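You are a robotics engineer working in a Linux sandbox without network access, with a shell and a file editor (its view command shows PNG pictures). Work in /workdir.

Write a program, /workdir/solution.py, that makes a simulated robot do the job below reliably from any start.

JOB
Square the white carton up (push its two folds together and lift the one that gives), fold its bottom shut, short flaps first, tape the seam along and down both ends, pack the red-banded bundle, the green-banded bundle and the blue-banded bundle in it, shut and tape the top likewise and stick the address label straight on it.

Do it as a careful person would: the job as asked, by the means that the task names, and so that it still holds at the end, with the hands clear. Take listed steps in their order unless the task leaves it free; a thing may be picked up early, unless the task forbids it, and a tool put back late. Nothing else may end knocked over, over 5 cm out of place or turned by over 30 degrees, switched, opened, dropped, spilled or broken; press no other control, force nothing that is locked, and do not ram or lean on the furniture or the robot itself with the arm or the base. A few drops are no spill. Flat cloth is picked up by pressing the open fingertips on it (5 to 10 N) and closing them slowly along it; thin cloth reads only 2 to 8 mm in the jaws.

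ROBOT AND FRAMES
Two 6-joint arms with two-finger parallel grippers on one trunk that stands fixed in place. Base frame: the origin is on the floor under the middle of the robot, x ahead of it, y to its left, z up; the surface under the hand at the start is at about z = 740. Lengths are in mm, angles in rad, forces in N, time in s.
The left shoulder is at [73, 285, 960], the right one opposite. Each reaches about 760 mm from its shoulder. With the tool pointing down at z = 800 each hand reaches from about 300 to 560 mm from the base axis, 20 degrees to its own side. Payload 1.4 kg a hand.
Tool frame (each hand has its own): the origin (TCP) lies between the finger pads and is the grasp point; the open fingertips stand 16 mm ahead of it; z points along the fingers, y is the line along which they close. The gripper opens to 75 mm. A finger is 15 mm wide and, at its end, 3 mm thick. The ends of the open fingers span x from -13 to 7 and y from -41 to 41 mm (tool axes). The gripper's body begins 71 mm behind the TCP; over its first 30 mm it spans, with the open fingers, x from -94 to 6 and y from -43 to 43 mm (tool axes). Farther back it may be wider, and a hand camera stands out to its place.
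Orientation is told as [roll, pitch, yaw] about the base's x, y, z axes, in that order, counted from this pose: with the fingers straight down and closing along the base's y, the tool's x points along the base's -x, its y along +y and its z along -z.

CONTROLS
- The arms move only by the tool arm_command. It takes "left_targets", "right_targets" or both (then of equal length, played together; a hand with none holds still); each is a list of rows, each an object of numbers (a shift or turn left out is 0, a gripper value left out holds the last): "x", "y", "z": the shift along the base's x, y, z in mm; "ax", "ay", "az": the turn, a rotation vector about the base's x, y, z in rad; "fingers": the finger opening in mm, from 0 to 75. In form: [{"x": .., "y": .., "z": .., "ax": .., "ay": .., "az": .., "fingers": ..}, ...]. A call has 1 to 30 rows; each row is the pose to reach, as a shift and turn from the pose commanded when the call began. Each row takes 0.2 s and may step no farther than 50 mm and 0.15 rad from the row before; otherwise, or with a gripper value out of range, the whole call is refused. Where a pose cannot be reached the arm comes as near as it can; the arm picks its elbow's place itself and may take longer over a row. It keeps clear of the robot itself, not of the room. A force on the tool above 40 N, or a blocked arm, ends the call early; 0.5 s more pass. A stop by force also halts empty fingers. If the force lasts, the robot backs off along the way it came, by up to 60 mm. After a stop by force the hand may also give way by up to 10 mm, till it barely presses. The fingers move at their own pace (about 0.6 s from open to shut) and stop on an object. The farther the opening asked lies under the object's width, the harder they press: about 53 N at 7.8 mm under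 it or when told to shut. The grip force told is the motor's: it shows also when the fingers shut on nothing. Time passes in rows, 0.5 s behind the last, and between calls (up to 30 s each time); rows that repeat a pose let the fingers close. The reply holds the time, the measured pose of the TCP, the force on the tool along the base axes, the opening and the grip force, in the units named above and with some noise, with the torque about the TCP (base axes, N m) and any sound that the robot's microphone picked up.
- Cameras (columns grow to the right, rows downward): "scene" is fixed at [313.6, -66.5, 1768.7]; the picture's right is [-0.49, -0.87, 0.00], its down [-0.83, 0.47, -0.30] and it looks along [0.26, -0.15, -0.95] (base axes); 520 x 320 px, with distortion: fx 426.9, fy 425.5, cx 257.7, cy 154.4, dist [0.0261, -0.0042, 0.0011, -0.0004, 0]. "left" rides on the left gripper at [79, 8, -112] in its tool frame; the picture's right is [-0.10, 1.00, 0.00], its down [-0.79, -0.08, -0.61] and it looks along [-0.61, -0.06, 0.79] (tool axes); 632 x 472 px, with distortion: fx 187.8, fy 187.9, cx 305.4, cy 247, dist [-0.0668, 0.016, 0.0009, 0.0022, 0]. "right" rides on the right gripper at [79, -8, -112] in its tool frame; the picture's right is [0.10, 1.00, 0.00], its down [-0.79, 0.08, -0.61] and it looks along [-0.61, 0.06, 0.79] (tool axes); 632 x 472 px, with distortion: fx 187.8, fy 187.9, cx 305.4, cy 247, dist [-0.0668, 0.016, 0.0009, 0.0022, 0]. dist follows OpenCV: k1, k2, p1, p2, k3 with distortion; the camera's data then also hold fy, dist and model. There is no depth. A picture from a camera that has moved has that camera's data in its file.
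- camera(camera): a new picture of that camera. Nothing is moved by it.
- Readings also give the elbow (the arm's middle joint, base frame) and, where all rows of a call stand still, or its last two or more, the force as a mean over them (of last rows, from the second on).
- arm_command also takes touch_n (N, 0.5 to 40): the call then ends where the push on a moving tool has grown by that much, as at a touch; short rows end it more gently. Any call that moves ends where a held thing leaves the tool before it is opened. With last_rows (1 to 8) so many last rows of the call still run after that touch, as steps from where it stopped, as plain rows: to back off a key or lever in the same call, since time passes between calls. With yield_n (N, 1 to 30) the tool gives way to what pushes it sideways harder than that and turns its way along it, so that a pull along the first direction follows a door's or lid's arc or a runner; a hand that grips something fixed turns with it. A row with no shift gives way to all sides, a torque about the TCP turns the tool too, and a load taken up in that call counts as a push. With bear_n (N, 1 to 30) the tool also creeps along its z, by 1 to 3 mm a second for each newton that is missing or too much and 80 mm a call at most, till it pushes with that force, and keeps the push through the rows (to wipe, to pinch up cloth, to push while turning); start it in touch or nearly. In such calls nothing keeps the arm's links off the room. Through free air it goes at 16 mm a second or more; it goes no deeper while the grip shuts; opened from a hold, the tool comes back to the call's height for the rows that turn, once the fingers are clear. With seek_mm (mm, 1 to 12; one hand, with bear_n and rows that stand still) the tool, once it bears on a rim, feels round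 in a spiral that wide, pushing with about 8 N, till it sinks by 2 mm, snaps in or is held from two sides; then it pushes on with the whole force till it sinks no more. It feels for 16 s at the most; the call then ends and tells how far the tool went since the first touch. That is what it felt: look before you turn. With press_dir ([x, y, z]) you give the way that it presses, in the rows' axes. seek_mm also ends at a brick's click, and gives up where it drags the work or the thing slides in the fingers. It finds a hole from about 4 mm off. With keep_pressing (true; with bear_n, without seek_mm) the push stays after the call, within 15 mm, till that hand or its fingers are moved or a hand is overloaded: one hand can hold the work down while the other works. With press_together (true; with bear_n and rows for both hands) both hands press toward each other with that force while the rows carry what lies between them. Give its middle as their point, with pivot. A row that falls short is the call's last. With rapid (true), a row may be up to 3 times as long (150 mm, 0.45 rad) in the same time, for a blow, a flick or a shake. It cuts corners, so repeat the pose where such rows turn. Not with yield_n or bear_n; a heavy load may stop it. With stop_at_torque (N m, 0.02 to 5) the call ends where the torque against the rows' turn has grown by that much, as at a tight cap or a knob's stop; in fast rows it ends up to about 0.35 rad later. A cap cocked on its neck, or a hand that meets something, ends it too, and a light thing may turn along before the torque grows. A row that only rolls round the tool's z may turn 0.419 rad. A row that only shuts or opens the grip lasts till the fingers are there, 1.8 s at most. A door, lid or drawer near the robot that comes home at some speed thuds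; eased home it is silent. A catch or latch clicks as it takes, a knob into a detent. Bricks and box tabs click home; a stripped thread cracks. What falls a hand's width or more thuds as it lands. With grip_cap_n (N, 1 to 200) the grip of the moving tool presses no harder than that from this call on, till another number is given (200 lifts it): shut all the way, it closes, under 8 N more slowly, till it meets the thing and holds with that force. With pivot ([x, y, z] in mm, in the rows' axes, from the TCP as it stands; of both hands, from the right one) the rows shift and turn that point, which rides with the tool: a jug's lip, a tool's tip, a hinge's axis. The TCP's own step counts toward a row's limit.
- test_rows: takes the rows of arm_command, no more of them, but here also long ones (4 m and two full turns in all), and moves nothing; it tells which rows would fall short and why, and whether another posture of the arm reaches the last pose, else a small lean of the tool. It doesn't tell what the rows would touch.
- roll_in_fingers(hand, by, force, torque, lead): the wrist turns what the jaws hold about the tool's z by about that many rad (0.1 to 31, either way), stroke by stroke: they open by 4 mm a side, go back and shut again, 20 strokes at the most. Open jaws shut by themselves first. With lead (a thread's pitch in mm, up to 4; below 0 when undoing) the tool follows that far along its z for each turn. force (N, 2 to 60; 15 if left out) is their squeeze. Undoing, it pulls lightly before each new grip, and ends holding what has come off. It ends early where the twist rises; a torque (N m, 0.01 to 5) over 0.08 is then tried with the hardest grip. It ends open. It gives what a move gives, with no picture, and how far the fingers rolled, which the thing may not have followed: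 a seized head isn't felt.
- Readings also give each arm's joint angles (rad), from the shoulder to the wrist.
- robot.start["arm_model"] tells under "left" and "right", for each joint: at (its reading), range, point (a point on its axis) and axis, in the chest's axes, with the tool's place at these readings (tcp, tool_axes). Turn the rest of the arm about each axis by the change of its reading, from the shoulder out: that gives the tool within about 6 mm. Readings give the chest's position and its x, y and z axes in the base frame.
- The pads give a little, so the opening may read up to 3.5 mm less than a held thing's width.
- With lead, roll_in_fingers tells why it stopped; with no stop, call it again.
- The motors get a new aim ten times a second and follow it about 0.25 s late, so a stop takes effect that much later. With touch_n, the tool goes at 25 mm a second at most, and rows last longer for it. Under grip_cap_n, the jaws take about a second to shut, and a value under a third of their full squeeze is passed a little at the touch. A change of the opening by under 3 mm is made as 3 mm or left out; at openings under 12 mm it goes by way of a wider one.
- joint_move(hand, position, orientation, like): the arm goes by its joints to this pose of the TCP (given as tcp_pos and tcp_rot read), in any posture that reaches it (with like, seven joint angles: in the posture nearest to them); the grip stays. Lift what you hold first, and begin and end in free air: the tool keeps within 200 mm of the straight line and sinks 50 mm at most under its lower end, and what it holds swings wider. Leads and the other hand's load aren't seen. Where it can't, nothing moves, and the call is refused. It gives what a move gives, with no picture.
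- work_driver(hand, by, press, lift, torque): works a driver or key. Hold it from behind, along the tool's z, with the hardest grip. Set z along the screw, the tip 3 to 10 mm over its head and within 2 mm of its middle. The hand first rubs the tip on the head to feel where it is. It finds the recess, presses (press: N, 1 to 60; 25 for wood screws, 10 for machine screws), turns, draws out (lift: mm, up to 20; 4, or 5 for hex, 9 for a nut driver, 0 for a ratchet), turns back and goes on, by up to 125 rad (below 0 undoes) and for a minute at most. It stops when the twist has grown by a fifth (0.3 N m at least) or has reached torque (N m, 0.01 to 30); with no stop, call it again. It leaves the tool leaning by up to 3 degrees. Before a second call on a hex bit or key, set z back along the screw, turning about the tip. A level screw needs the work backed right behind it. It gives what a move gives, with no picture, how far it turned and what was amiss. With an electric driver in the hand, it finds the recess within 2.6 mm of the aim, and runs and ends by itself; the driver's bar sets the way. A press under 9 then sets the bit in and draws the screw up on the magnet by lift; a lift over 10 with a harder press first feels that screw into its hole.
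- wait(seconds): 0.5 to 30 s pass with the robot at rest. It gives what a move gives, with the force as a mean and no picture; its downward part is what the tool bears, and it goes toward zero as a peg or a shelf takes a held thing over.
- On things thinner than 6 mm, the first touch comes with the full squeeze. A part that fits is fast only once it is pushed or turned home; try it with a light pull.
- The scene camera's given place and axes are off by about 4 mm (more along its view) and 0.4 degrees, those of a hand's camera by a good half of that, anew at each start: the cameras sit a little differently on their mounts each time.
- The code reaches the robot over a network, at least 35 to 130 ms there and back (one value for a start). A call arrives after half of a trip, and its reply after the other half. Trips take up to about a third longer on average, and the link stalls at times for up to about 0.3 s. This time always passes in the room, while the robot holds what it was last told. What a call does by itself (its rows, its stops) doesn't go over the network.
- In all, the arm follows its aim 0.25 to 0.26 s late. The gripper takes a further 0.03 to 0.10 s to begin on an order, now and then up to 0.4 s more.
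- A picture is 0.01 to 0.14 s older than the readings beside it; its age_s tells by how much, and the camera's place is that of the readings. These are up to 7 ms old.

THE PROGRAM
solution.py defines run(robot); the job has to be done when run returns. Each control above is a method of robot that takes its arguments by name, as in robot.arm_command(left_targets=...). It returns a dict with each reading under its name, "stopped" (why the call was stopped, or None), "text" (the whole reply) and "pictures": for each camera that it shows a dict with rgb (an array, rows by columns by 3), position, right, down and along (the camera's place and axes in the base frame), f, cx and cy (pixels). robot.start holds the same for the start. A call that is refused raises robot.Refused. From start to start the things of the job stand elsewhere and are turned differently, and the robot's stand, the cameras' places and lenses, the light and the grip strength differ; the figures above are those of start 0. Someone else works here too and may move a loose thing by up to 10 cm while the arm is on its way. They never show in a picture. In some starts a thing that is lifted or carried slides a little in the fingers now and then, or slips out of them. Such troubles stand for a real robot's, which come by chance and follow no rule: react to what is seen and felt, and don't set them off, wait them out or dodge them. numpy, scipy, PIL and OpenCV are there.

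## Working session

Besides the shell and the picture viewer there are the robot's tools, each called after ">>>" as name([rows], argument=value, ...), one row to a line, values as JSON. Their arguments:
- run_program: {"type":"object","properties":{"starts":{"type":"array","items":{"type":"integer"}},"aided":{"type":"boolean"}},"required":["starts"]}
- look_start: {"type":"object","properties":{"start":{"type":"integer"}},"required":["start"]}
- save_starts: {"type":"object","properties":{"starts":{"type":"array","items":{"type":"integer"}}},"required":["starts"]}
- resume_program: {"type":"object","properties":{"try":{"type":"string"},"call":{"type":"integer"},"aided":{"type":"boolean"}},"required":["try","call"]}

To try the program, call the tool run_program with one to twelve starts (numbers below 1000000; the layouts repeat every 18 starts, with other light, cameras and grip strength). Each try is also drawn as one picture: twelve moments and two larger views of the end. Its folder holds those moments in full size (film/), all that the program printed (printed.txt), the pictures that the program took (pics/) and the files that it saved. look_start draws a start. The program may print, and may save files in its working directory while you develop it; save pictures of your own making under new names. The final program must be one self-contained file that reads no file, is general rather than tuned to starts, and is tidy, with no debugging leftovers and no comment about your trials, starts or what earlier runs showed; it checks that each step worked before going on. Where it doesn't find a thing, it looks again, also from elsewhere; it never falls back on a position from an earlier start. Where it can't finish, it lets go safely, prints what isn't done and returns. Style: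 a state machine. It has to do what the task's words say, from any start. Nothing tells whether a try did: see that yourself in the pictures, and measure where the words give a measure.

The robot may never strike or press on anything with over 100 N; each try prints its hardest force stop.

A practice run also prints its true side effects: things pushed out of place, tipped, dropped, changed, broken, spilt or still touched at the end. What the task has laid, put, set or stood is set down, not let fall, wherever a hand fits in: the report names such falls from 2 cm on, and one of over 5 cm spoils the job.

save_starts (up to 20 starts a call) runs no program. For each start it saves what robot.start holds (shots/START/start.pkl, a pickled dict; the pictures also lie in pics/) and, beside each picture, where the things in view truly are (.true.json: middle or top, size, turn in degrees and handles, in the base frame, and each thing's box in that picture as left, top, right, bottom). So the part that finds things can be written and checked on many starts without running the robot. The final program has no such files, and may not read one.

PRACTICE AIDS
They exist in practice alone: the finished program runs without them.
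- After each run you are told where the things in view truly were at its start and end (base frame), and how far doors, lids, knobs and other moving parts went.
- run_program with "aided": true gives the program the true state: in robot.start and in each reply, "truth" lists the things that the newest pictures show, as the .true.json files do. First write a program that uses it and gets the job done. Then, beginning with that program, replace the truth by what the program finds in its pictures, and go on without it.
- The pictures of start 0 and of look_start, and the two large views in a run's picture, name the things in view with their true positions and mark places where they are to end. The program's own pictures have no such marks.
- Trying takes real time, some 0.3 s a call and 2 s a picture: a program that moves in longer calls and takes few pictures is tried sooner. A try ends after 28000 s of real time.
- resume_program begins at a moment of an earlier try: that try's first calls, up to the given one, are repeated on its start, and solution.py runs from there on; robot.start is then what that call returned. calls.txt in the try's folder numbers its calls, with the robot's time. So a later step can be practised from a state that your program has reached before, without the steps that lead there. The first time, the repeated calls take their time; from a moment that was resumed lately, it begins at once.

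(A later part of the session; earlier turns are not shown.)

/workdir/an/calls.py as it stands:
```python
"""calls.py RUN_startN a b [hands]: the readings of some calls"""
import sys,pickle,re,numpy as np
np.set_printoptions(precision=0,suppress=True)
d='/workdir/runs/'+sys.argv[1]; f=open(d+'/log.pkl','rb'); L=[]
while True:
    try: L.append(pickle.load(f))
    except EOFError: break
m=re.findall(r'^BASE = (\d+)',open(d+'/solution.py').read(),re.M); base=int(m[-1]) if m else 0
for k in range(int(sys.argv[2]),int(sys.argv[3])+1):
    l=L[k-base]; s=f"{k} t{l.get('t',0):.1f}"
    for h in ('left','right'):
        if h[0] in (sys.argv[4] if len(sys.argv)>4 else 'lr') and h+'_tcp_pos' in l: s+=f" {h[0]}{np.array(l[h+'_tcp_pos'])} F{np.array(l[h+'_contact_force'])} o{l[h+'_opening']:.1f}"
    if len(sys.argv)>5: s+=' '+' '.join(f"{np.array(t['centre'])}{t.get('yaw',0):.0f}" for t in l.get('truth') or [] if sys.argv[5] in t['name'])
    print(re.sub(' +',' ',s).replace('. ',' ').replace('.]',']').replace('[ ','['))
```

View /workdir/v/a.png

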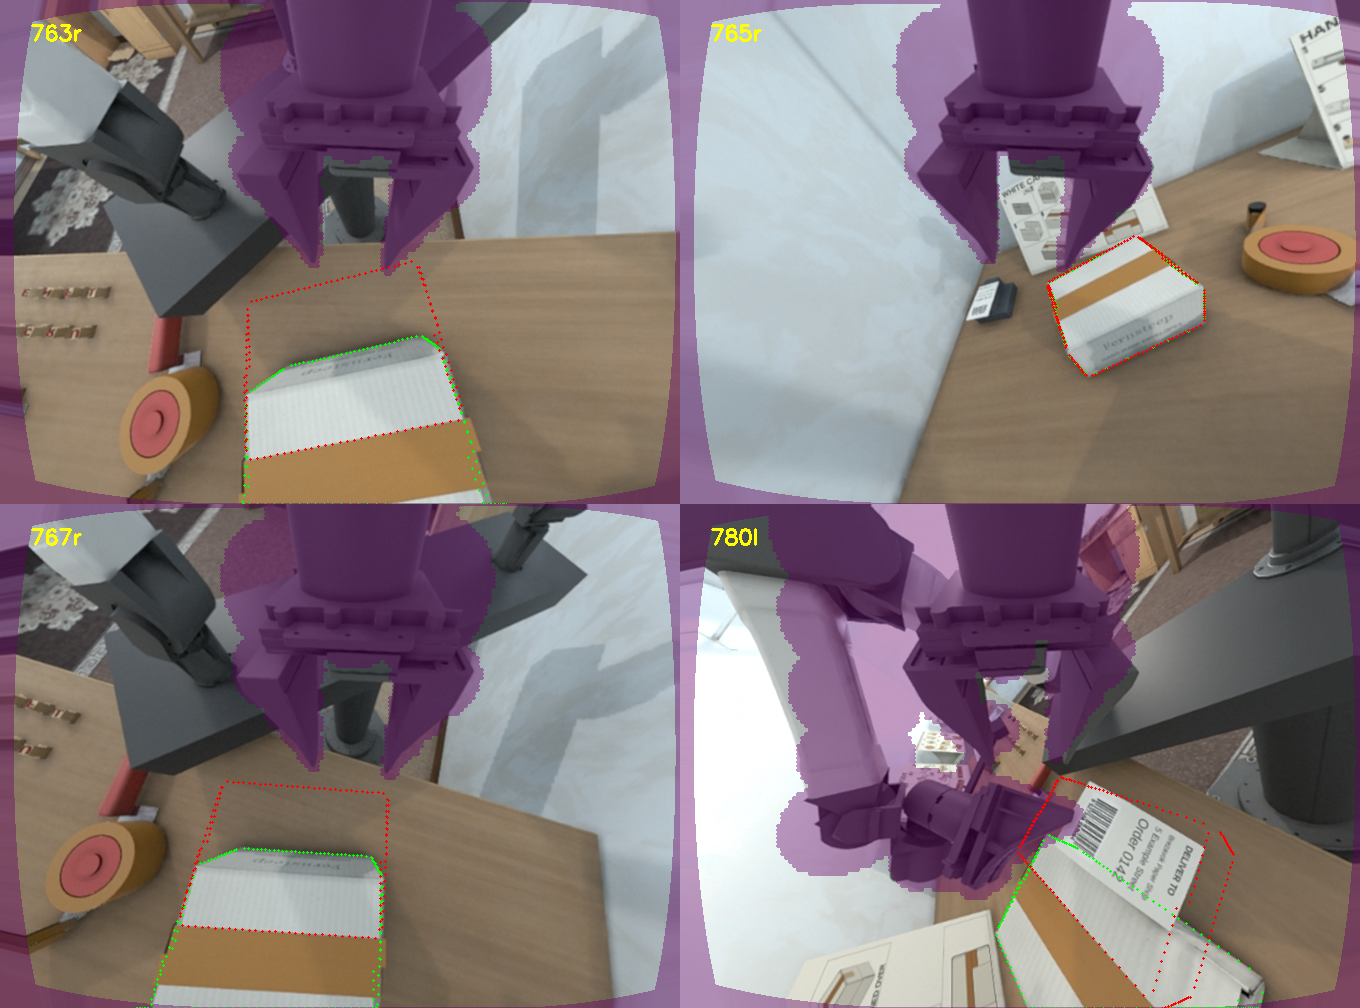

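```bash
cd /workdir; sed -n 335,362p runs/122_start192/printed.txt | cut -c1-190; python3 an/calls.py 122_start192 746 758 | cut -c1-200; grep -n "def plan_slide" -A30 src/*.py -h | cut -d- -f2- | cut -c1-150
```

```text
   [708] hold (array([-117.1 ,  -24.61,   -0.58]), array([ 0.  ,  0.05, -0.11])) | [ 466. -188.  791.] yaw -87  th 92 L90 R90 F90 B90 | l-2,1,1 r-0,1,-1
[713] -> return_gun t=1337 real=2146
   locate 715 0.77 (-4 -2 1.2) z0
[715] -> reach_label t=0 real=2148
   locate 718 0.81 (-13 -7 -0.6) z-0
   sight_carton 720r (-9 -5 2 y-0.2 s-0 0 0 -0 0)
   sight_carton 722r (-8 -2 2 y-0.4 s-0 0 0 -0 0)
   find_carton (-8 -5 2 y-0.4 s-0 0 0 -0 0)
   [722] slide -1.36 65 (array([-120.,  -50.,   25.]), np.float64(0.8942084849178003)) 0.4369829497217702 | [ 466. -189.  792.] yaw -87  th 92 L90 R90 F90 B90 | l2,1,-0 r-0,-0,-1
   [730] 0 0 | [ 466. -189.  792.] yaw -87  th 92 L90 R90 F90 B90 | l0,-1,4 r0,-3,-5
   [731] 0 3 | [ 467. -189.  792.] yaw -87  th 92 L90 R90 F90 B90 | l2,1,6 r0,-3,-4
   [732] 0 8.0 | [ 466. -189.  792.] yaw -87  th 92 L90 R90 F90 B90 | l-0,3,4 r0,-2,-4
   [733] 2 8.0 | [ 448. -205.  792.] yaw -72  th 92 L90 R90 F90 B90 | l1,9,1 r1,1,-4
   [734] 3 8.0 | [ 440. -176.  792.] yaw -78  th 92 L90 R90 F90 B90 | l18,4,23 r-33,-21,5
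   [735] 3 0 | [ 440. -175.  792.] yaw -78  th 92 L90 R90 F90 B90 | l4,-0,5 r-3,-3,-4
   [736] 3 0 | [ 440. -175.  792.] yaw -78  th 92 L90 R90 F90 B90 | l2,-1,-1 r-2,-0,-2
[736] -> reach_label t=1390 real=2191
   locate 739 0.81 (-13 -9 -0.8) z-0
   sight_carton 741r None
   sight_carton 743r (-105 17 2 y-0.5 s-0 0 0 -0 0)
   sight_carton 746r (-104 16 2 y-1.0 s-0 0 0 -0 0)
   find_carton (-105 16 2 y-0.6 s-0 0 0 -0 0)
   [746] slide -0.57 24 (array([ -40., -150.,  -25.]), np.float64(0.8101767303100764)) 0.6296418531037323 | [ 481. -166.  792.] yaw -100  th 92 L90 R90 F90 B90 | l0,1,-0 r0,-0,-1
   [752] 0 0 | [ 481. -166.  792.] yaw -100  th 92 L90 R90 F90 B90 | l-1,-3,-2 r-1,2,-1
   [753] 0 3 | [ 481. -165.  792.] yaw -100  th 92 L90 R90 F90 B90 | l4,-3,1 r-4,1,0
   [754] 0 8.0 | [ 484. -164.  792.] yaw -99  th 92 L90 R90 F90 B90 | l0,-1,1 r-1,1,1
   [755] 2 8.0 | [ 452. -288.  792.] yaw -114  th 92 L90 R90 F90 B90 | l-4,-4,-6 r-5,6,2
   [756] 3 8.0 | [ 431. -348.  792.] yaw -121  th 92 L90 R90 F90 B90 | l-4,-9,-13 r-4,5,1
746 t0.0
747 t1423.6 l[319 240 1141] F[-1 -0 0] o54.2 r[352 -297 813] F[-2 -1 -0] o53.9
748 t1424.4 l[319 240 1141] F[-0 -1 -0] o54.2 r[353 -295 814] F[-3 1 0] o53.9
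749 t1428.0 l[414 -2 815] F[1 -1 1] o54.2 r[353 -295 814] F[-1 -0 -1] o53.9
750 t1428.8 l[408 -4 810] F[1 -0 1] o54.2 r[353 -295 814] F[-0 0 -1] o53.9
751 t1429.5 l[409 -3 810] F[-0 0 -0] o54.2 r[353 -295 814] F[-1 0 0] o53.9
752 t1430.7 l[404 -22 810] F[-0 2 2] o54.2 r[360 -276 814] F[2 -1 -0] o53.9
753 t1431.9 l[402 -29 813] F[1 4 0] o54.2 r[359 -270 815] F[0 -4 2] o53.9
754 t1433.6 l[403 -31 814] F[5 8 -2] o54.2 r[359 -267 816] F[-2 -9 -1] o53.9
755 t1436.2 l[406 -141 807] F[-3 12 1] o54.2 r[304 -356 816] F[-2 -5 -0] o53.9
756 t1438.4 l[403 -198 800] F[2 10 1] o54.2 r[274 -399 816] F[-3 -6 -1] o53.9
757 t1440.6 l[409 -197 799] F[-6 6 -0] o54.2 r[271 -402 814] F[0 -1 0] o53.9
758 t1442.0 l[426 -185 811] F[2 -2 -2] o54.2 r[256 -419 815] F[-0 2 -1] o53.9
90:def plan_slide(job, goal):
    """The score of sliding the shut carton between both hands to a goal, its path, and the poses of both tools."""
    own, tools = job.carton.at(Pose()), {}
    path = stack([job.carton.pose.toward(goal, part) for part in np.linspace(0, 1, 4)])
    scores = [job.table_room(path[1:].at(grid(span(113, 38), span(78, 39), (-45, 0, 50))), ('carton',), 45).min() / 20]
    leans, spins, tilts = grid(np.arange(10, 81, 14), (0, 180), span(30, 15)).T * DEG
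    for arm, side in zip(job.arms, SHORT) if scores[0] > 0 else ():
        wall, out = own.wall(side), SIDES[side]
        grips = placed(wall.at([0, 8, 12]), wall.R @ about(Z, tilts) @ about(X, leans) @ axes(-Y, y=X) @ about(Z, spins), TIP)
        gaps = hand_room(own, grips, SPREAD)
        grips += -gaps[:, None] * out
        poses = join(path[:, None] @ grips, path[[0, -1], None] @ (grips + 35 * out))
        score = np.minimum(job.rate(arm, poses, opening=SPREAD, ignore=('arm', 'carton')).min(0), gaps + 2)
        best = (np.minimum(score, 0.8) - np.abs(tilts) / 3 - np.abs(leans - 0.7) / 10).argmax()
        tools[arm] = path @ grips[best]
        scores.append(score[best])
    return min(scores), path, tools


def turn_over(job):
    """Stands the carton on its taped bottom."""
    job.rest(job.left)
    goal = work_place(job, ON_BOTTOM) @ Pose(R=about(X, 0 if job.carton.taped else math.pi))
    up = job.carton.pose.R[2] * goal.R[2, 2]
    roll_carton(job, goal, (math.pi, -math.pi) if up[2] < -0.5 else [-math.pi / 2 * np.sign(up[1])])
    return review_carton


def review_carton(job):
    """Sees which side the carton has come to rest on; the less it has rolled since it was last known, the likelier."""
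    def rated(pose, doubt):
```

```bash
cd /workdir; python3 an/calls.py 122_start188 505 556 r | cut -c1-120; grep -n "sight_carton 51[0-9]" runs/122_start188/printed.txt; cat src/b_body.py
```

```text
505 t0.0
506 t1052.2 r[143 -11 935] F[-1 -0 -1] o74.3
507 t0.0
508 t1053.3 r[140 -7 930] F[-2 -3 -1] o74.3
509 t1054.7 r[140 -6 892] F[-0 0 1] o74.3
510 t1056.3 r[139 -7 890] F[0 0 0] o54.4
511 t1057.5 r[139 -8 932] F[1 -0 -4] o54.4
512 t1060.3 r[125 -127 938] F[0 1 1] o54.4
513 t1063.9 r[288 -208 903] F[-2 -1 0] o54.4
514 t1067.8 r[408 -229 1001] F[-5 -2 -3] o54.4
515 t0.0
516 t0.0
517 t1069.4 r[413 -227 976] F[1 1 -2] o54.4
518 t1070.2 r[412 -226 971] F[-3 -1 -1] o54.4
519 t1071.0 r[413 -225 972] F[1 1 -1] o54.4
520 t1072.4 r[415 -227 940] F[2 2 1] o54.4
521 t1074.1 r[417 -231 896] F[2 2 5] o54.4
522 t1075.7 r[418 -234 830] F[0 -0 0] o54.4
523 t1076.9 r[419 -237 820] F[-4 -0 14] o54.4
524 t1080.3 r[413 -225 970] F[3 0 -1] o54.4
525 t1081.1 r[413 -225 970] F[1 -0 -2] o54.4
526 t1082.0 r[413 -226 969] F[1 0 1] o54.4
527 t1084.6 r[288 -208 904] F[-4 -0 1] o54.4
528 t1087.0 r[126 -125 938] F[1 1 -0] o54.4
529 t1089.1 r[98 -26 927] F[0 -4 -2] o54.4
530 t1089.9 r[97 -26 928] F[0 -1 -2] o54.4
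531 t1091.5 r[121 -84 933] F[-0 1 -1] o54.4
532 t1094.0 r[144 32 970] F[0 -2 -1] o54.4
533 t1094.8 r[144 32 970] F[-0 -0 -0] o54.4
534 t1096.2 r[134 -2 945] F[0 0 -0] o54.4
535 t1098.6 r[141 -72 892] F[-1 2 11] o54.4
536 t1099.4 r[142 -71 894] F[1 -2 1] o54.4
537 t1101.0 r[141 -44 912] F[-0 3 -2] o54.4
538 t1102.8 r[135 -42 940] F[0 -0 -2] o54.4
539 t1107.0 r[135 -43 1030] F[1 -2 -2] o54.4
540 t1108.3 r[109 -12 987] F[0 3 2] o54.4
541 t1109.1 r[109 -12 987] F[-0 0 -1] o54.4
542 t1110.5 r[133 -43 1028] F[-0 1 -2] o54.4
543 t1113.1 r[105 4 928] F[-1 2 -1] o54.4
544 t1113.9 r[105 4 928] F[1 -1 -1] o54.4
545 t1115.3 r[148 -12 948] F[0 -5 -2] o54.4
546 t1118.6 r[125 -23 935] F[1 -2 -1] o54.4
547 t1119.4 r[125 -23 935] F[1 0 -1] o54.4
548 t1120.8 r[163 -26 949] F[0 2 -0] o54.4
549 t1122.7 r[160 -27 977] F[-1 -3 -3] o54.4
550 t1126.9 r[158 -28 1066] F[0 -1 -3] o54.4
551 t1134.9 r[156 -26 900] F[0 -0 0] o54.4
552 t1135.7 r[156 -26 900] F[-0 -1 1] o54.4
553 t1136.5 r[156 -26 900] F[0 0 -0] o54.4
554 t1137.7 r[155 -26 900] F[0 -1 0] o75.0
555 t1139.0 r[156 -28 947] F[0 -1 -3] o75.0
556 t1145.2 r[279 -440 1142] F[-1 0 -2] o75.0
252:   sight_carton 516r (2 16 2 y-0.9 s-0 1 4 1 2)


# ---------------------------------------------------------------- moving

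SHELF_TOP = 856.0
SHELF = block(Pose(), (-130, -432, 815), (163, 432, SHELF_TOP))
FEET = [block(Pose(), (10, y - 45, SHELF_TOP), (125, y + 45, 930)) for y in (-300, 300)]
MAST = block(Pose(), (-125, -62, SHELF_TOP), (-16, 62, 1800))
ROW_MM, ROW_RAD = 46.0, 0.135
NO_LOAD = np.zeros((0, 4))
NEAR_TIP = np.clip(20 + 0.3 * hand_balls(0)[:, 2], 0, None)     # room that the fingers need not keep at work


def all_turns(directions=200, rolls=12):
    """Orientations spread evenly over all that there are."""
    k = np.arange(directions) + 0.5
    up, around = 1 - 2 * k / directions, k * math.pi * (3 - math.sqrt(5))
    ring = np.sqrt(1 - up ** 2)
    frames = np.array([axes(z, x=X) for z in np.column_stack([ring * np.cos(around), ring * np.sin(around), up])])
    return (frames[:, None] @ about(Z, np.arange(rolls) * 2 * math.pi / rolls)).reshape(-1, 3, 3)


TURNS = all_turns()


def padded(radii):
    """The radii of an arm's balls with the room that the robot keeps between its arms' links."""
    return radii + np.where(radii >= 35, 24, np.where(radii >= 19, 14, 4))


def apart(balls, others):
    """The room between an arm's balls, for each of its postures, and the other's in any of theirs."""
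    (centres, radii), spots = balls, others[0].reshape(-1, 3)
    squares = (centres ** 2).sum(-1)[..., None] + (spots ** 2).sum(-1) - 2 * centres @ spots.T
    gaps = np.sqrt(np.maximum(squares, 0)) - np.resize(padded(others[1]), len(spots)) - padded(radii)[:, None]
    return gaps.min((-1, -2))


class Step:
    """Where the tool is to be, the force that it is to exert at a point of it, and the opening."""

    def __init__(self, pose, push=None, fingers=None, point=TIP):
        self.pose, self.push, self.fingers, self.point = pose, push, fingers, point


def lag(arm):
    """How far the working point of a tool stands off its aim."""
    return arm.true_pose().at(arm.aim.point) - arm.aim.pose.at(arm.aim.point)


class Body:
    """Both arms, moved in terms of where the tools truly are."""

    def __init__(self, robot):
        self.robot = robot
        self.left, self.right = Arm('left'), Arm('right')
        self.arms = (self.left, self.right)
        self.things = {}
        self.random = np.random.default_rng(1)
        self.note(robot.start)
        for arm in self.arms:
            arm.fingers, arm.sent = min(arm.opening, 75.0), arm.read
            arm.aim = Step(arm.true_pose())

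    def other(self, arm):
        return self.right if arm is self.left else self.left

    def note(self, reply):
        for arm in self.arms:
            if arm.name + '_tcp_pos' in reply:
                R = Rotation.from_euler('xyz', reply[arm.name + '_tcp_rot']).as_matrix() @ READ_UPRIGHT
                arm.read = Pose(reply[arm.name + '_tcp_pos'], R)
                arm.q = arm.joints(arm.read)[0]
                arm.force = np.array(reply[arm.name + '_contact_force'], float)
                arm.opening, arm.angles = reply[arm.name + '_opening'], reply[arm.name + '_joint angles']
        return reply

    def by_joints(self, arm, pose):
        """Commands a pose close to the present one by the arm's joints. Tells whether it was taken."""
        angles = Rotation.from_matrix(pose.R @ READ_UPRIGHT).as_euler('xyz')
        with suppress(self.robot.Refused):
            reply = self.note(self.robot.joint_move(hand=arm.name, position=pose.p.tolist(), orientation=angles.tolist(),
                                                    like=list(arm.angles)))
            arm.sent = arm.read if reply['stopped'] else pose
        return arm.sent is pose

    def rebase(self, arm):
        """Commands an arm to stay where it is, so that its command is known again after a stop."""
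        arm.sent, arm.trim = arm.read, np.zeros(6)
        arm.aim = Step(arm.true_pose())
        self.by_joints(arm, arm.tool(np.clip(arm.order(arm.reach(arm.aim.pose)[0]), LOW + 0.01, HIGH - 0.01)))

    def command(self, arm, step):
        """The joint command that brings about a step, with as much of its push as the slack allows."""
        q = arm.reach(step.pose)[0]
        if not np.any(step.push):
            return arm.order(q)
        behind = np.clip(-lag(arm) @ unit(arm.aim.push), 0, 15) if np.any(arm.aim.push) else 0
        used = (arm.tool(arm.order(q)).p - step.pose.p) @ unit(arm.give(q, step.push, step.point)) + behind / 2
        strain = arm.strain(q, step.push, step.point) / max(1 - used / SLACK, 0.3)
        return arm.order(q, arm.torques(q, step.push / (1 if arm.held else max(strain, 1)), step.point))

    def play(self, paths, **options):
        """Sends rows of (joint command, opening), 30 to a call. Gives the reason of a stop, or None."""
        rows = {arm: [(arm.sent, None)] for arm in paths}
        for k in range(max(map(len, paths.values()))):
            aims = {arm: path[min(k, len(path) - 1)] for arm, path in paths.items()}
            legs = {arm: (rows[arm][-1][0], arm.tool(np.clip(q, LOW, HIGH))) for arm, (q, _) in aims.items()}
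            count = max(1, math.ceil(max(np.max(np.divide(a.gap(b), (49, 0.147))) for a, b in legs.values())))
            for arm, (a, b) in legs.items():
                rows[arm] += [(a.toward(b, (n + 1) / count), aims[arm][1]) for n in range(count)]
        slack = SLACK + 11 + (0 if arm.aim.push is None else 0.75 * SLACK_PER_N * norm(arm.aim.push))
        if arm.held and not options and norm(rows[arm][-1][0].p - arm.aim.pose.p) > slack:
            while len(rows[arm]) > 1 and self.by_joints(arm, rows[arm][1][0]):      # rows would end as blocked
                del rows[arm][0]
        for first in range(1, len(rows[arm]), 30):
            targets = {arm.name + '_targets': [arm.row(*aim) for aim in own[first:first + 30]] for arm, own in rows.items()}
            reply = self.note(self.robot.arm_command(**targets, **options))
            for arm, own in rows.items():
                arm.sent = own[first:first + 30][-1][0]
            stopped = reply['stopped'] or next((key for key in reply if 'out of reach' in key), None)
            emptied = [arm for arm in paths if arm.opening < 0.7 * arm.held]
            for arm in emptied:
                arm.hold()
            pressing = {arm: [arm.aim] for arm in self.arms if not (arm in paths or arm.held or arm.aim.push is None)}
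            for arm in self.arms if reply['stopped'] else paths if stopped else ():
                self.rebase(arm)
            if reply['stopped'] and pressing:       # a stop ends the other hand's push too
                self.follow(pressing, 60)
            if emptied:
                raise Failed(f'something has slipped from the {emptied[0].name} hand')
            if stopped:
                return stopped
        return None

    def follow(self, steps, speed=120.0, **options):
        """Takes one or both tools along straight lines through their steps, in time with each other."""
        steps = {arm: [Step(arm.attainable(step.pose, step.point), step.push, step.fingers, step.point) for step in own]
                 for arm, own in steps.items()}
        paths = {arm: [] for arm in steps}
        before = {arm: (arm.aim.pose, arm.joints(arm.sent)[0]) for arm in steps}
        for k in range(max(map(len, steps.values()))):
            legs, count = {}, 1
            for arm, own in steps.items():
                step = own[min(k, len(own) - 1)]
                (start, q0), q1 = before[arm], self.command(arm, step)
                legs[arm] = (start, step, q0 - arm.reach(start)[0], q1 - arm.reach(step.pose)[0])
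                for mm, rad in (start.gap(step.pose), arm.tool(q0).gap(arm.tool(q1))):
                    count = max(count, math.ceil(max(mm, 200 * rad) / min(0.2 * speed, 40)),
                                math.ceil(rad / 0.12))
                strain = norm(arm.tool(q1).p - step.pose.p) - norm(arm.tool(q0).p - start.p)
                count = max(count, math.ceil(strain / 6))
                before[arm] = (step.pose, q1)
            for arm, (start, step, extra0, extra1) in legs.items():
                for part in np.arange(1, count + 1) / count:
                    q = arm.reach(start.toward(step.pose, part))[0]
                    paths[arm].append((q + extra0 + part * (extra1 - extra0), step.fingers))
        for arm, own in steps.items():
            arm.aim = own[-1]
        stopped = self.play(paths, **options)
        if stopped and 'touch_n' not in options:
            raise Stopped('a move was cut short: ' + stopped)
        return stopped

    def move(self, arm, pose, fingers=None, push=None, point=TIP, speed=120.0, **options):
        return self.follow({arm: [Step(pose, push, fingers, point)]}, speed, **options)

    def shift(self, arm, by, **options):
        return self.move(arm, arm.aim.pose + by, **options)

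    def grip(self, arm, fingers, **options):
        """Opens or shuts the fingers where they are, and gives the opening reached."""
        if fingers > 0:
            arm.hold()
        self.play({arm: [(arm.joints(arm.sent)[0], fingers)] * 2}, **options)
        return arm.opening

    def settle(self, arm, within=0.8, tries=3):
        """Works off what joint friction leaves between the aim and the tool, in free air."""
        aim = arm.aim
        for _ in range(tries):
            now = arm.true_pose()
            change = arm.reach(aim.pose)[0] - arm.reach(now)[0]
            part = min(1.0, (28 - norm(arm.force)) / (norm(arm.reckoned(arm.q, STIFFNESS * change)) + 1))
            if norm(now.at(TIP) - aim.pose.at(TIP)) < within or part < 0.1:
                break
            arm.trim = np.clip(arm.trim + part * change, -0.04, 0.04)
            try:
                self.follow({arm: [aim]})
            except Stopped:
                self.follow({arm: [aim]}, 60)
                break

    # ------------------------------------------------------------ finding a way

    @staticmethod
    def body_room(arm, q, opening=None, load=None):
        """The least distance of the arm at readings q from the trunk and from its own upper links."""
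        centres, radii = arm.balls(q, opening, load, as_read=True)
        least = (SHELF.distance(centres[..., 3:, :]) - radii[3:] + 7 * (radii[3:] < 8)).min(-1)
        for part in (MAST, *FEET):
            least = np.minimum(least, (part.distance(centres[..., 6:, :]) - radii[6:]).min(-1) - 4)
        own = norm(centres[..., LINKS:, None, :] - centres[..., None, :5, :]) - radii[LINKS:, None] - (70, 70, 52, 28, 24)
        shoulder = norm(centres[..., LINKS:, :] - arm.base) - radii[LINKS:] - 75
        return np.minimum(least, np.minimum(own.min((-1, -2)), shoulder.min(-1)))

    def clearance(self, arm, q, opening=None, load=None, ignore=(), other_q=None, touching=False):
        """The least distance of the arm at readings q from the table, the things and the robot."""
        centres, radii = arm.balls(q, opening, load)
        if touching:
            radii[LINKS:LINKS + len(NEAR_TIP)] -= NEAR_TIP
        least = np.minimum((centres[..., 2] - radii).min(-1) - TABLE, self.body_room(arm, q, opening, load))
        for name, thing in self.things.items():
            if not name.startswith(tuple(ignore)):
                least = np.minimum(least, (thing.distance(centres) - radii).min(-1))
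        if 'arm' not in ignore:
            other = self.other(arm)
            places = [other.q, other.joints(other.sent)[0]] if other_q is None else other_q
            least = np.minimum(least, apart((centres, radii), other.balls(places)))
        return least

    def rate(self, arm, poses, push=None, point=TIP, **options):
        """Scores an array of poses by their room to the joint limits and to things; below 0 is unfit."""
        q, room = arm.reach(poses)
        score = np.minimum(room / 0.15, 1)
        fit = room > 0
        if fit.any():
            parts = np.array_split(q[fit], fit.sum() // 300 + 1)
            free = np.concatenate([self.clearance(arm, part, **options) for part in parts])
            if push is not None:
                sent = q[fit] + arm.torques(q[fit], np.broadcast_to(push, poses.p.shape)[fit], point) / STIFFNESS
                free = np.minimum(free, self.body_room(arm, sent, options.get('opening')))
            score[fit] = np.minimum(score[fit], free / 20)
        return score

    @staticmethod
    def sequence(scores, turns=TURNS, stiff=0.5):
        """The numbers of the orientations, one for each array of scores, that score best and differ least."""
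        fit = [np.flatnonzero(score > max(score.max() - 0.6, -0.5)) for score in scores]
        if not all(map(len, fit)):
            raise Failed('no posture fits')
        cost, came = (1 - scores[0][fit[0]]) ** 2, []
        for score, before, now in zip(scores[1:], fit, fit[1:]):
            apart = (3 - turns[now].reshape(-1, 9) @ turns[before].reshape(-1, 9).T)    # about the angle squared
            total = cost + stiff * apart * (1 + 4 * apart)
            came.append(total.argmin(1))
            cost = total.min(1) + (1 - score[now]) ** 2
        path = [int(cost.argmin())]
        for back in came[::-1]:
            path.append(back[path[-1]])
        chosen = [among[k] for among, k in zip(fit, path[::-1])]
        return chosen, min(score[k] for score, k in zip(scores, chosen))

    def way(self, arm, goal, margin, ignore, barred):
        """Corners of a free path in joint space from the arm's aim to the goal, shunning barred postures."""
        start = arm.reach(arm.aim.pose)[0]
        ends = np.array([start, goal])
        at_ends = np.minimum(self.clearance(arm, ends, ignore=ignore) - 1, margin)
        lever = np.array([550, 550, 420, 260, 190, 120])
        least_out = min(arm.outreach(ends).min() - 20, 110)

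        def free(a, b):
            q = np.linspace(a, b, int(np.abs(b - a) @ lever / 14) + 2)
            away = norm((q[:, None] - ends) * lever)
            need = np.minimum(margin, (at_ends + 0.12 * away).min(-1))
            if any((norm((q - one) * lever) < np.minimum(away.min(-1), 110)).any() for one in barred):
                return False
            return (arm.outreach(q) >= least_out).all() and all(
                (self.clearance(arm, q[k::4], ignore=ignore) >= need[k::4]).all() for k in range(min(4, len(q))))

        if free(start, goal):
            return [start, goal]
        trees = [[(start, None)], [(goal, None)]]
        for tree, end in zip(trees, ends):
            tool = arm.tool(end)
            for retreat in (Z, -tool.R[:, 2], unit(Z - tool.R[:, 2] + 1e-6)):
                parent = 0
                for q, room in zip(*arm.joints(stack([tool + far * retreat for far in (40, 80, 130)]))):
                    if room < 0 or not free(tree[parent][0], q):
                        break
                    tree.append((q, parent))
                    parent = len(tree) - 1
        for k in range(1500):
            spread, margin = 0.25 + k / 500, max(margin * 0.9985, 3)
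            target = np.clip(start + self.random.random() * (goal - start) + self.random.normal(0, spread, 6),
                             LOW + 0.05, HIGH - 0.05)
            target[0] = np.clip(target[0], ends[:, 0].min() - 0.5, ends[:, 0].max() + 0.5)
            joined = []
            for tree in (trees if k % 2 else trees[::-1]):
                near = int(norm((np.array([node[0] for node in tree]) - target) * lever).argmin())
                if not joined:
                    target = tree[near][0] + (target - tree[near][0]) * min(
                        1.0, self.random.uniform(40, 200) / norm((target - tree[near][0]) * lever))
                if not free(tree[near][0], target):
                    break
                tree.append((target, near))
                joined.append(tree)
            if len(joined) == 2:
                halves = []
                for tree in trees:
                    index, half = len(tree) - 1, []
                    while index is not None:
                        half.append(tree[index][0])
                        index = tree[index][1]
                    halves.append(half)
                path = halves[0][::-1] + halves[1][1:]
                for _ in range(40):
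                    i, j = sorted(self.random.integers(0, len(path) - 1, 2))
                    a, b = (path[n] + self.random.random() * (path[n + 1] - path[n]) for n in (i, j))
                    if i < j and free(a, b):
                        path[i + 1:j + 1] = [a, b]
                return path
        raise Failed(f'no free way for the {arm.name} arm')

    def travel(self, arm, pose, fingers=None, margin=18.0, ignore=(), pace=1.0):
        """Goes to a pose through free air, around whatever is known to be in the way."""
        pose, barred = arm.attainable(pose), []
        goal = arm.reach(pose)[0]
        for _ in range(3):
            corners = self.way(arm, goal, margin + 12 * len(barred), ignore, barred)
            dense = np.vstack([np.linspace(a, b, int(np.abs(b - a).max() / 0.004) + 2)
                               for a, b in zip(corners, corners[1:])])
            if not self.run_along(arm, dense, fingers, pace):
                arm.aim = Step(pose)
                return
            barred.append(arm.q)
            reached = int(norm(dense - arm.q).argmin())
            self.run_along(arm, dense[max(reached - 45, 0):reached + 1][::-1], None, pace)
        raise Failed(f'the {arm.name} arm is stopped on its way')

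    def run_along(self, arm, dense, fingers, pace):
        """Plays a densely given path in joint space, easing in and out."""
        tools = arm.tool(np.vstack([dense[:1], dense]))
        angles = norm(turn_of(tools.R[1:] @ np.swapaxes(tools.R[:-1], -1, -2)))
        rows = np.cumsum(np.maximum(norm(np.diff(tools.p, axis=0)) / ROW_MM, angles / ROW_RAD)) / pace
        marks = np.linspace(0, rows[-1], math.ceil(rows[-1]) + 1)
        marks = np.r_[marks[min(1, len(marks) - 1)] / 2, marks[1:-1], max(rows[-1] - 0.2, 0), rows[-1]]
        arm.trim, arm.aim = np.zeros(6), Step(arm.true_pose(dense[-1]))
        path = [dense[min(np.searchsorted(rows, mark), len(dense) - 1)] for mark in np.sort(marks)]
        return self.play({arm: [(arm.order(q), fingers) for q in path]})
```

```bash
cd /workdir; sed -n 1,238p src/c_see.py
```

```text
# ---------------------------------------------------------------- seeing

def whiteness(rgb):
    return rgb.min(-1) / 80


def hues(rgb):
    """How much redder, and how much bluer, than green each pixel is."""
    logs = np.log(rgb + 10)
    return logs[..., 0] - logs[..., 1], logs[..., 2] - logs[..., 1]


def unlettered(values):
    """Fills in the thin white lettering on a coloured ground."""
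    return cv2.morphologyEx(values, cv2.MORPH_CLOSE, np.ones((5, 5)))


def redness(rgb):
    red, blue = hues(rgb)
    return unlettered(np.maximum(red + 0.35 * np.minimum(blue, 0), 0.15))


def greenness(rgb):
    red, blue = hues(rgb)
    return unlettered(1.5 * np.maximum(-red - np.maximum(blue, 0), -0.1))


def blueness(rgb):
    return unlettered(np.maximum(-warmth(rgb), -0.2))


def warmth(rgb):
    red, blue = hues(rgb)
    return red - blue


def middle(values):
    """The median of those values that are known; NaN if there are too few."""
    values = np.ravel(values)
    return np.median(values[np.isfinite(values)]) if np.isfinite(values).sum() > 2 else np.nan


def mount_of(arm, picture):
    """The camera's pose in the tool frame."""
    return arm.read.inverse() @ Pose(picture['position'], axes(picture['along'], x=np.array(picture['right'])))


class Shot:
    """A picture from a hand's camera, freed of its distortion, with the robot itself blanked out."""

    def __init__(self, body, arm, picture):
        self.arm, self.bent, self.mount = arm, arm.bent(), mount_of(arm, picture)
        lens = np.array([[picture['f'], 0, picture['cx']], [0, picture['fy'], picture['cy']], [0, 0, 1]])
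        self.lens = lens + [[0, 0, 24], [0, 0, 16], [0, 0, 0]]
        height, width = picture['rgb'].shape[:2]
        self.size = (width + 48, height + 32)
        u, v = cv2.initUndistortRectifyMap(lens, np.array(picture['dist'], float), None, self.lens, self.size,
                                           cv2.CV_32FC1)
        self.rgb = cv2.remap(picture['rgb'], u, v, cv2.INTER_CUBIC, borderMode=cv2.BORDER_REPLICATE)
        self.blank = (u < 2) | (u > width - 3) | (v < 2) | (v > height - 3) | self.robot_in_view(body)
        self.blank[[0, -1]] = self.blank[:, [0, -1]] = True

    def robot_in_view(self, body):
        camera = self.camera()
        rows, columns = (np.arange(1.5, n, 4) for n in self.size[::-1])
        rays = unit(grid(rows, columns, [1])[:, [1, 0, 2]] @ np.linalg.inv(self.lens).T)
        covered = np.zeros(len(rays), bool)
        for arm in body.arms:
            centres, radii = arm.balls(arm.q, arm.opening)
            centres, radii = camera.local(centres), radii + (4 if arm is self.arm else 10)
            apart = norm(centres)
            far = apart > radii + 26
            covered |= (rays @ centres[far].T > np.sqrt(apart[far] ** 2 - radii[far] ** 2)).any(-1)
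        return cv2.resize(covered.reshape(len(rows), -1).astype(np.uint8), self.size) > 0

    def camera(self, errors=None):
        errors = self.arm.errors if errors is None else errors
        return (self.arm.true_pose(self.bent, errors) @ self.mount).nudged(errors[9:])

    def pixels(self, local):
        """Pixels of points in the camera's frame; those behind it come out far outside the picture."""
        depth = np.maximum(local[..., 2:], 1e-3)
        return local[..., :2] / depth * np.diag(self.lens)[:2] + self.lens[:2, 2]

    @lru_cache(maxsize=26)
    def layer(self, colour, blur):
        """A measure of colour at each pixel; NaN where the picture is blank."""
        values = colour(cv2.GaussianBlur(self.rgb.astype(np.float32), (0, 0), 0.6))
        return np.where(self.blank, np.float32('nan'), cv2.GaussianBlur(values, (0, 0), blur or 0.1))

    def pick(self, colour, pixels, blur=1):
        u, v = (np.clip(pixels[..., k] + 0.5, 0, self.size[k] - 1).astype(np.int32) for k in (0, 1))
        return self.layer(colour, blur)[v, u]

    def colour_at(self, colour, points, blocks=()):
        """The colour at which points show; NaN where they are hidden."""
        camera = self.camera()
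        values = self.pick(colour, self.pixels(camera.local(points)))
        for thing in (SHELF, *blocks):
            values[thing.hides(camera.p, points)] = np.nan
        return values

    def trace(self, outline, camera):
        """Where the points of an outline show, and the outward normals of their edges in the picture."""
        at, ahead, beside = (self.pixels(camera.local(outline.points + d)) for d in (0, outline.along, outline.out))
        normal = unit((ahead - at)[:, ::-1] * [1, -1] + 1e-9)
        return at, normal * np.sign(((beside - at) * normal).sum(-1))[:, None]

    def edges(self, outline, camera, radius, blocks=()):
        """Seeks the steepest fall of colour across an outline, within a radius in pixels.

        Gives the numbers of the points for which one is found, its pixels and normals, and how many were in view.
        """
        at, normal = self.trace(outline, camera)
        shown = outline.faces(camera.p) & np.isfinite(self.pick(outline.colour, at, 0))
        for thing in (SHELF, *blocks):
            shown &= ~thing.hides(camera.p, outline.points)
        index, steps = np.flatnonzero(shown), span(radius + 0.75, 0.25)
        line = at[index, None] + steps[:, None] * normal[index, None]
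        values = map_coordinates(self.layer(outline.colour, 0), [line[..., 1], line[..., 0]], order=1, cval=np.nan)
        fall, steps = np.nan_to_num(values[:, :-6] - values[:, 6:]), steps[3:-3]
        peak, top = fall.argmax(1), fall.max(1)
        weight = np.clip(fall - 0.7 * top[:, None], 0, None) * (np.abs(steps - steps[peak][:, None]) < 2)
        found = at[index] + ((weight * steps).sum(1) / (weight.sum(1) + 1e-9))[:, None] * normal[index]
        good = (top > 0.14) & (peak > 0) & (peak < len(steps) - 1)
        return index[good], found[good], normal[index[good]], len(index)


class Outline:
    """Points on the edges at which a colour falls off.

    Each comes with the way along its edge, the way out of its face, that face's normal, and the normal of
    a like face across the edge (or zero), which has to be turned away for the edge to show.
    """

    def __init__(self, colour, rows):
        self.colour, self.rows = colour, np.reshape(rows, (-1, 5, 3))
        self.points, self.along, self.out, self.face, self.across = self.rows.transpose(1, 0, 2)

    def __add__(self, other):
        return Outline(self.colour, np.vstack([self.rows, other.rows]))

    def __getitem__(self, index):
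        return Outline(self.colour, self.rows[index])

    def at(self, pose):
        rows = self.rows @ pose.R.T
        rows[:, 0] += pose.p
        return Outline(self.colour, rows)

    def beside(self, normal):
        """The same edges with a like face of this normal across them."""
        rows = self.rows.copy()
        rows[:, 4] = normal
        return Outline(self.colour, rows)

    def faces(self, eye):
        """Which points are turned so that they show from an eye (or an array of eyes)."""
        return ((eye @ self.face.T > (self.points * self.face).sum(-1))
                & (eye @ self.across.T <= (self.points * self.across).sum(-1)))


def edge(a, b, out, face=Z, across=(0, 0, 0), spacing=5.0):
    """The rows of an outline for one straight edge."""
    a, b = np.array(a, float), np.array(b, float)
    count = max(1, round(norm(b - a) / spacing) - 1)
    return [(a + (b - a) * (k + 1) / (count + 1), unit(b - a), out, face, across) for k in range(count)]


def rectangle(low, high, z, spacing=5.0):
    """The rows of an outline for a level rectangle."""
    (x0, y0), (x1, y1) = low, high
    return [row for a, b, out in (((x0, y0), (x1, y0), -Y), ((x1, y0), (x1, y1), X), ((x1, y1), (x0, y1), Y),
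                                  ((x0, y1), (x0, y0), -X)) for row in edge((*a, z), (*b, z), out, spacing=spacing)]


def support(shots, outline, poses, gap):
    """How much the colour falls across an outline, from a gap inside to a gap outside, at each of the poses."""
    total = np.zeros(len(poses.p))
    pairs = np.vstack([outline.points - gap * outline.out, outline.points + gap * outline.out])
    for shot in shots:
        seen = shot.camera().inverse() @ poses
        blur = int(np.clip(0.6 * gap * shot.lens[0, 0] / np.median(norm(seen.at(pairs.mean(0)))), 1, 5))
        for part in np.array_split(np.arange(len(total)), len(total) * len(pairs) // 200000 + 1):
            inner, outer = np.split(shot.pick(outline.colour, shot.pixels(seen[part].at(pairs)), blur), 2, -1)
            shown = outline.faces(seen[part].inverse().p)
            total[part] += np.nansum(np.clip(inner - outer, -0.4, 0.7) * shown, -1)
    return total


def search(shots, outline, pose, reach, swing, step, pull=0.0):
    """The pose with the most support for an outline, within a reach (x, y) and a swing (degrees) of a first one.

    Pull is the support that the square of the distance from the first one costs.
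    """
    per_mm = 1.3 / DEG / norm(outline.points[:, :2]).max()
    changes = grid(*(span(r, step) for r in np.broadcast_to(reach, 2)), span(swing, step * per_mm))
    thinned = outline[np.unique(np.linspace(0, len(outline.points) - 1, max(40, 2000000 // len(changes))).astype(int))]
    scores = support(shots, thinned, slid(pose, changes), 0.8 * step) - pull * norm(changes[:, :2]) ** 2
    while step > 2.5:
        step /= 2
        near = grid(*[(-step, 0, step)] * 3) * [1, 1, per_mm * (swing > 0)]
        changes = np.unique(np.round((changes[np.argsort(-scores)[:16], None] + near).reshape(-1, 3), 3), axis=0)
        scores = support(shots, outline, slid(pose, changes), max(step, 2.5)) - pull * norm(changes[:, :2]) ** 2
    return slid(pose, changes[scores.argmax()])


def fit(shots, model, spread, blocks=(), radii=(5, 3, 2)):
    """Fits the unknowns of a model, which gives an outline for them, to the edges in pictures.

    Gives the unknowns, their doubt, and the part of the outline in view that lies on an edge.
    """
    x, cameras = np.zeros(len(spread)), [shot.camera() for shot in shots]
    for radius in radii:
        outline = model(x)
        marks = [shot.edges(outline, camera, radius, blocks) for shot, camera in zip(shots, cameras)]

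        def misfit(unknowns):
            points = model(unknowns).points
            return np.concatenate([((shot.pixels(camera.local(points[index])) - found) * normal).sum(-1)
                                   for shot, camera, (index, found, normal, _) in zip(shots, cameras, marks)])

        x, doubt = solve(misfit, x, spread, max(0.6, radius / 5), 4)
    return x, doubt, (np.abs(misfit(x)) < 1.3).sum() / max(sum(mark[3] for mark in marks), 20)


def locate(shots, outline, pose, reach, swing, step, blocks=(), rise=0.01):
    """Seeks a rigid thing that lies level. Gives its pose and how much of it was found, 0 if too little.

    Rise is the doubt about its height, as the arm that carries the camera sees it.
    """
    pose = search(shots, outline, pose, reach, swing, step)
    x, doubt, part = fit(shots, lambda x: outline.at(slid(pose, x[:3]) + x[3] * Z), (8, 8, 6, rise), blocks)
    return slid(pose, x[:3]) + x[3] * Z, part * (doubt[:3].max() < 2 + rise / 3)
```

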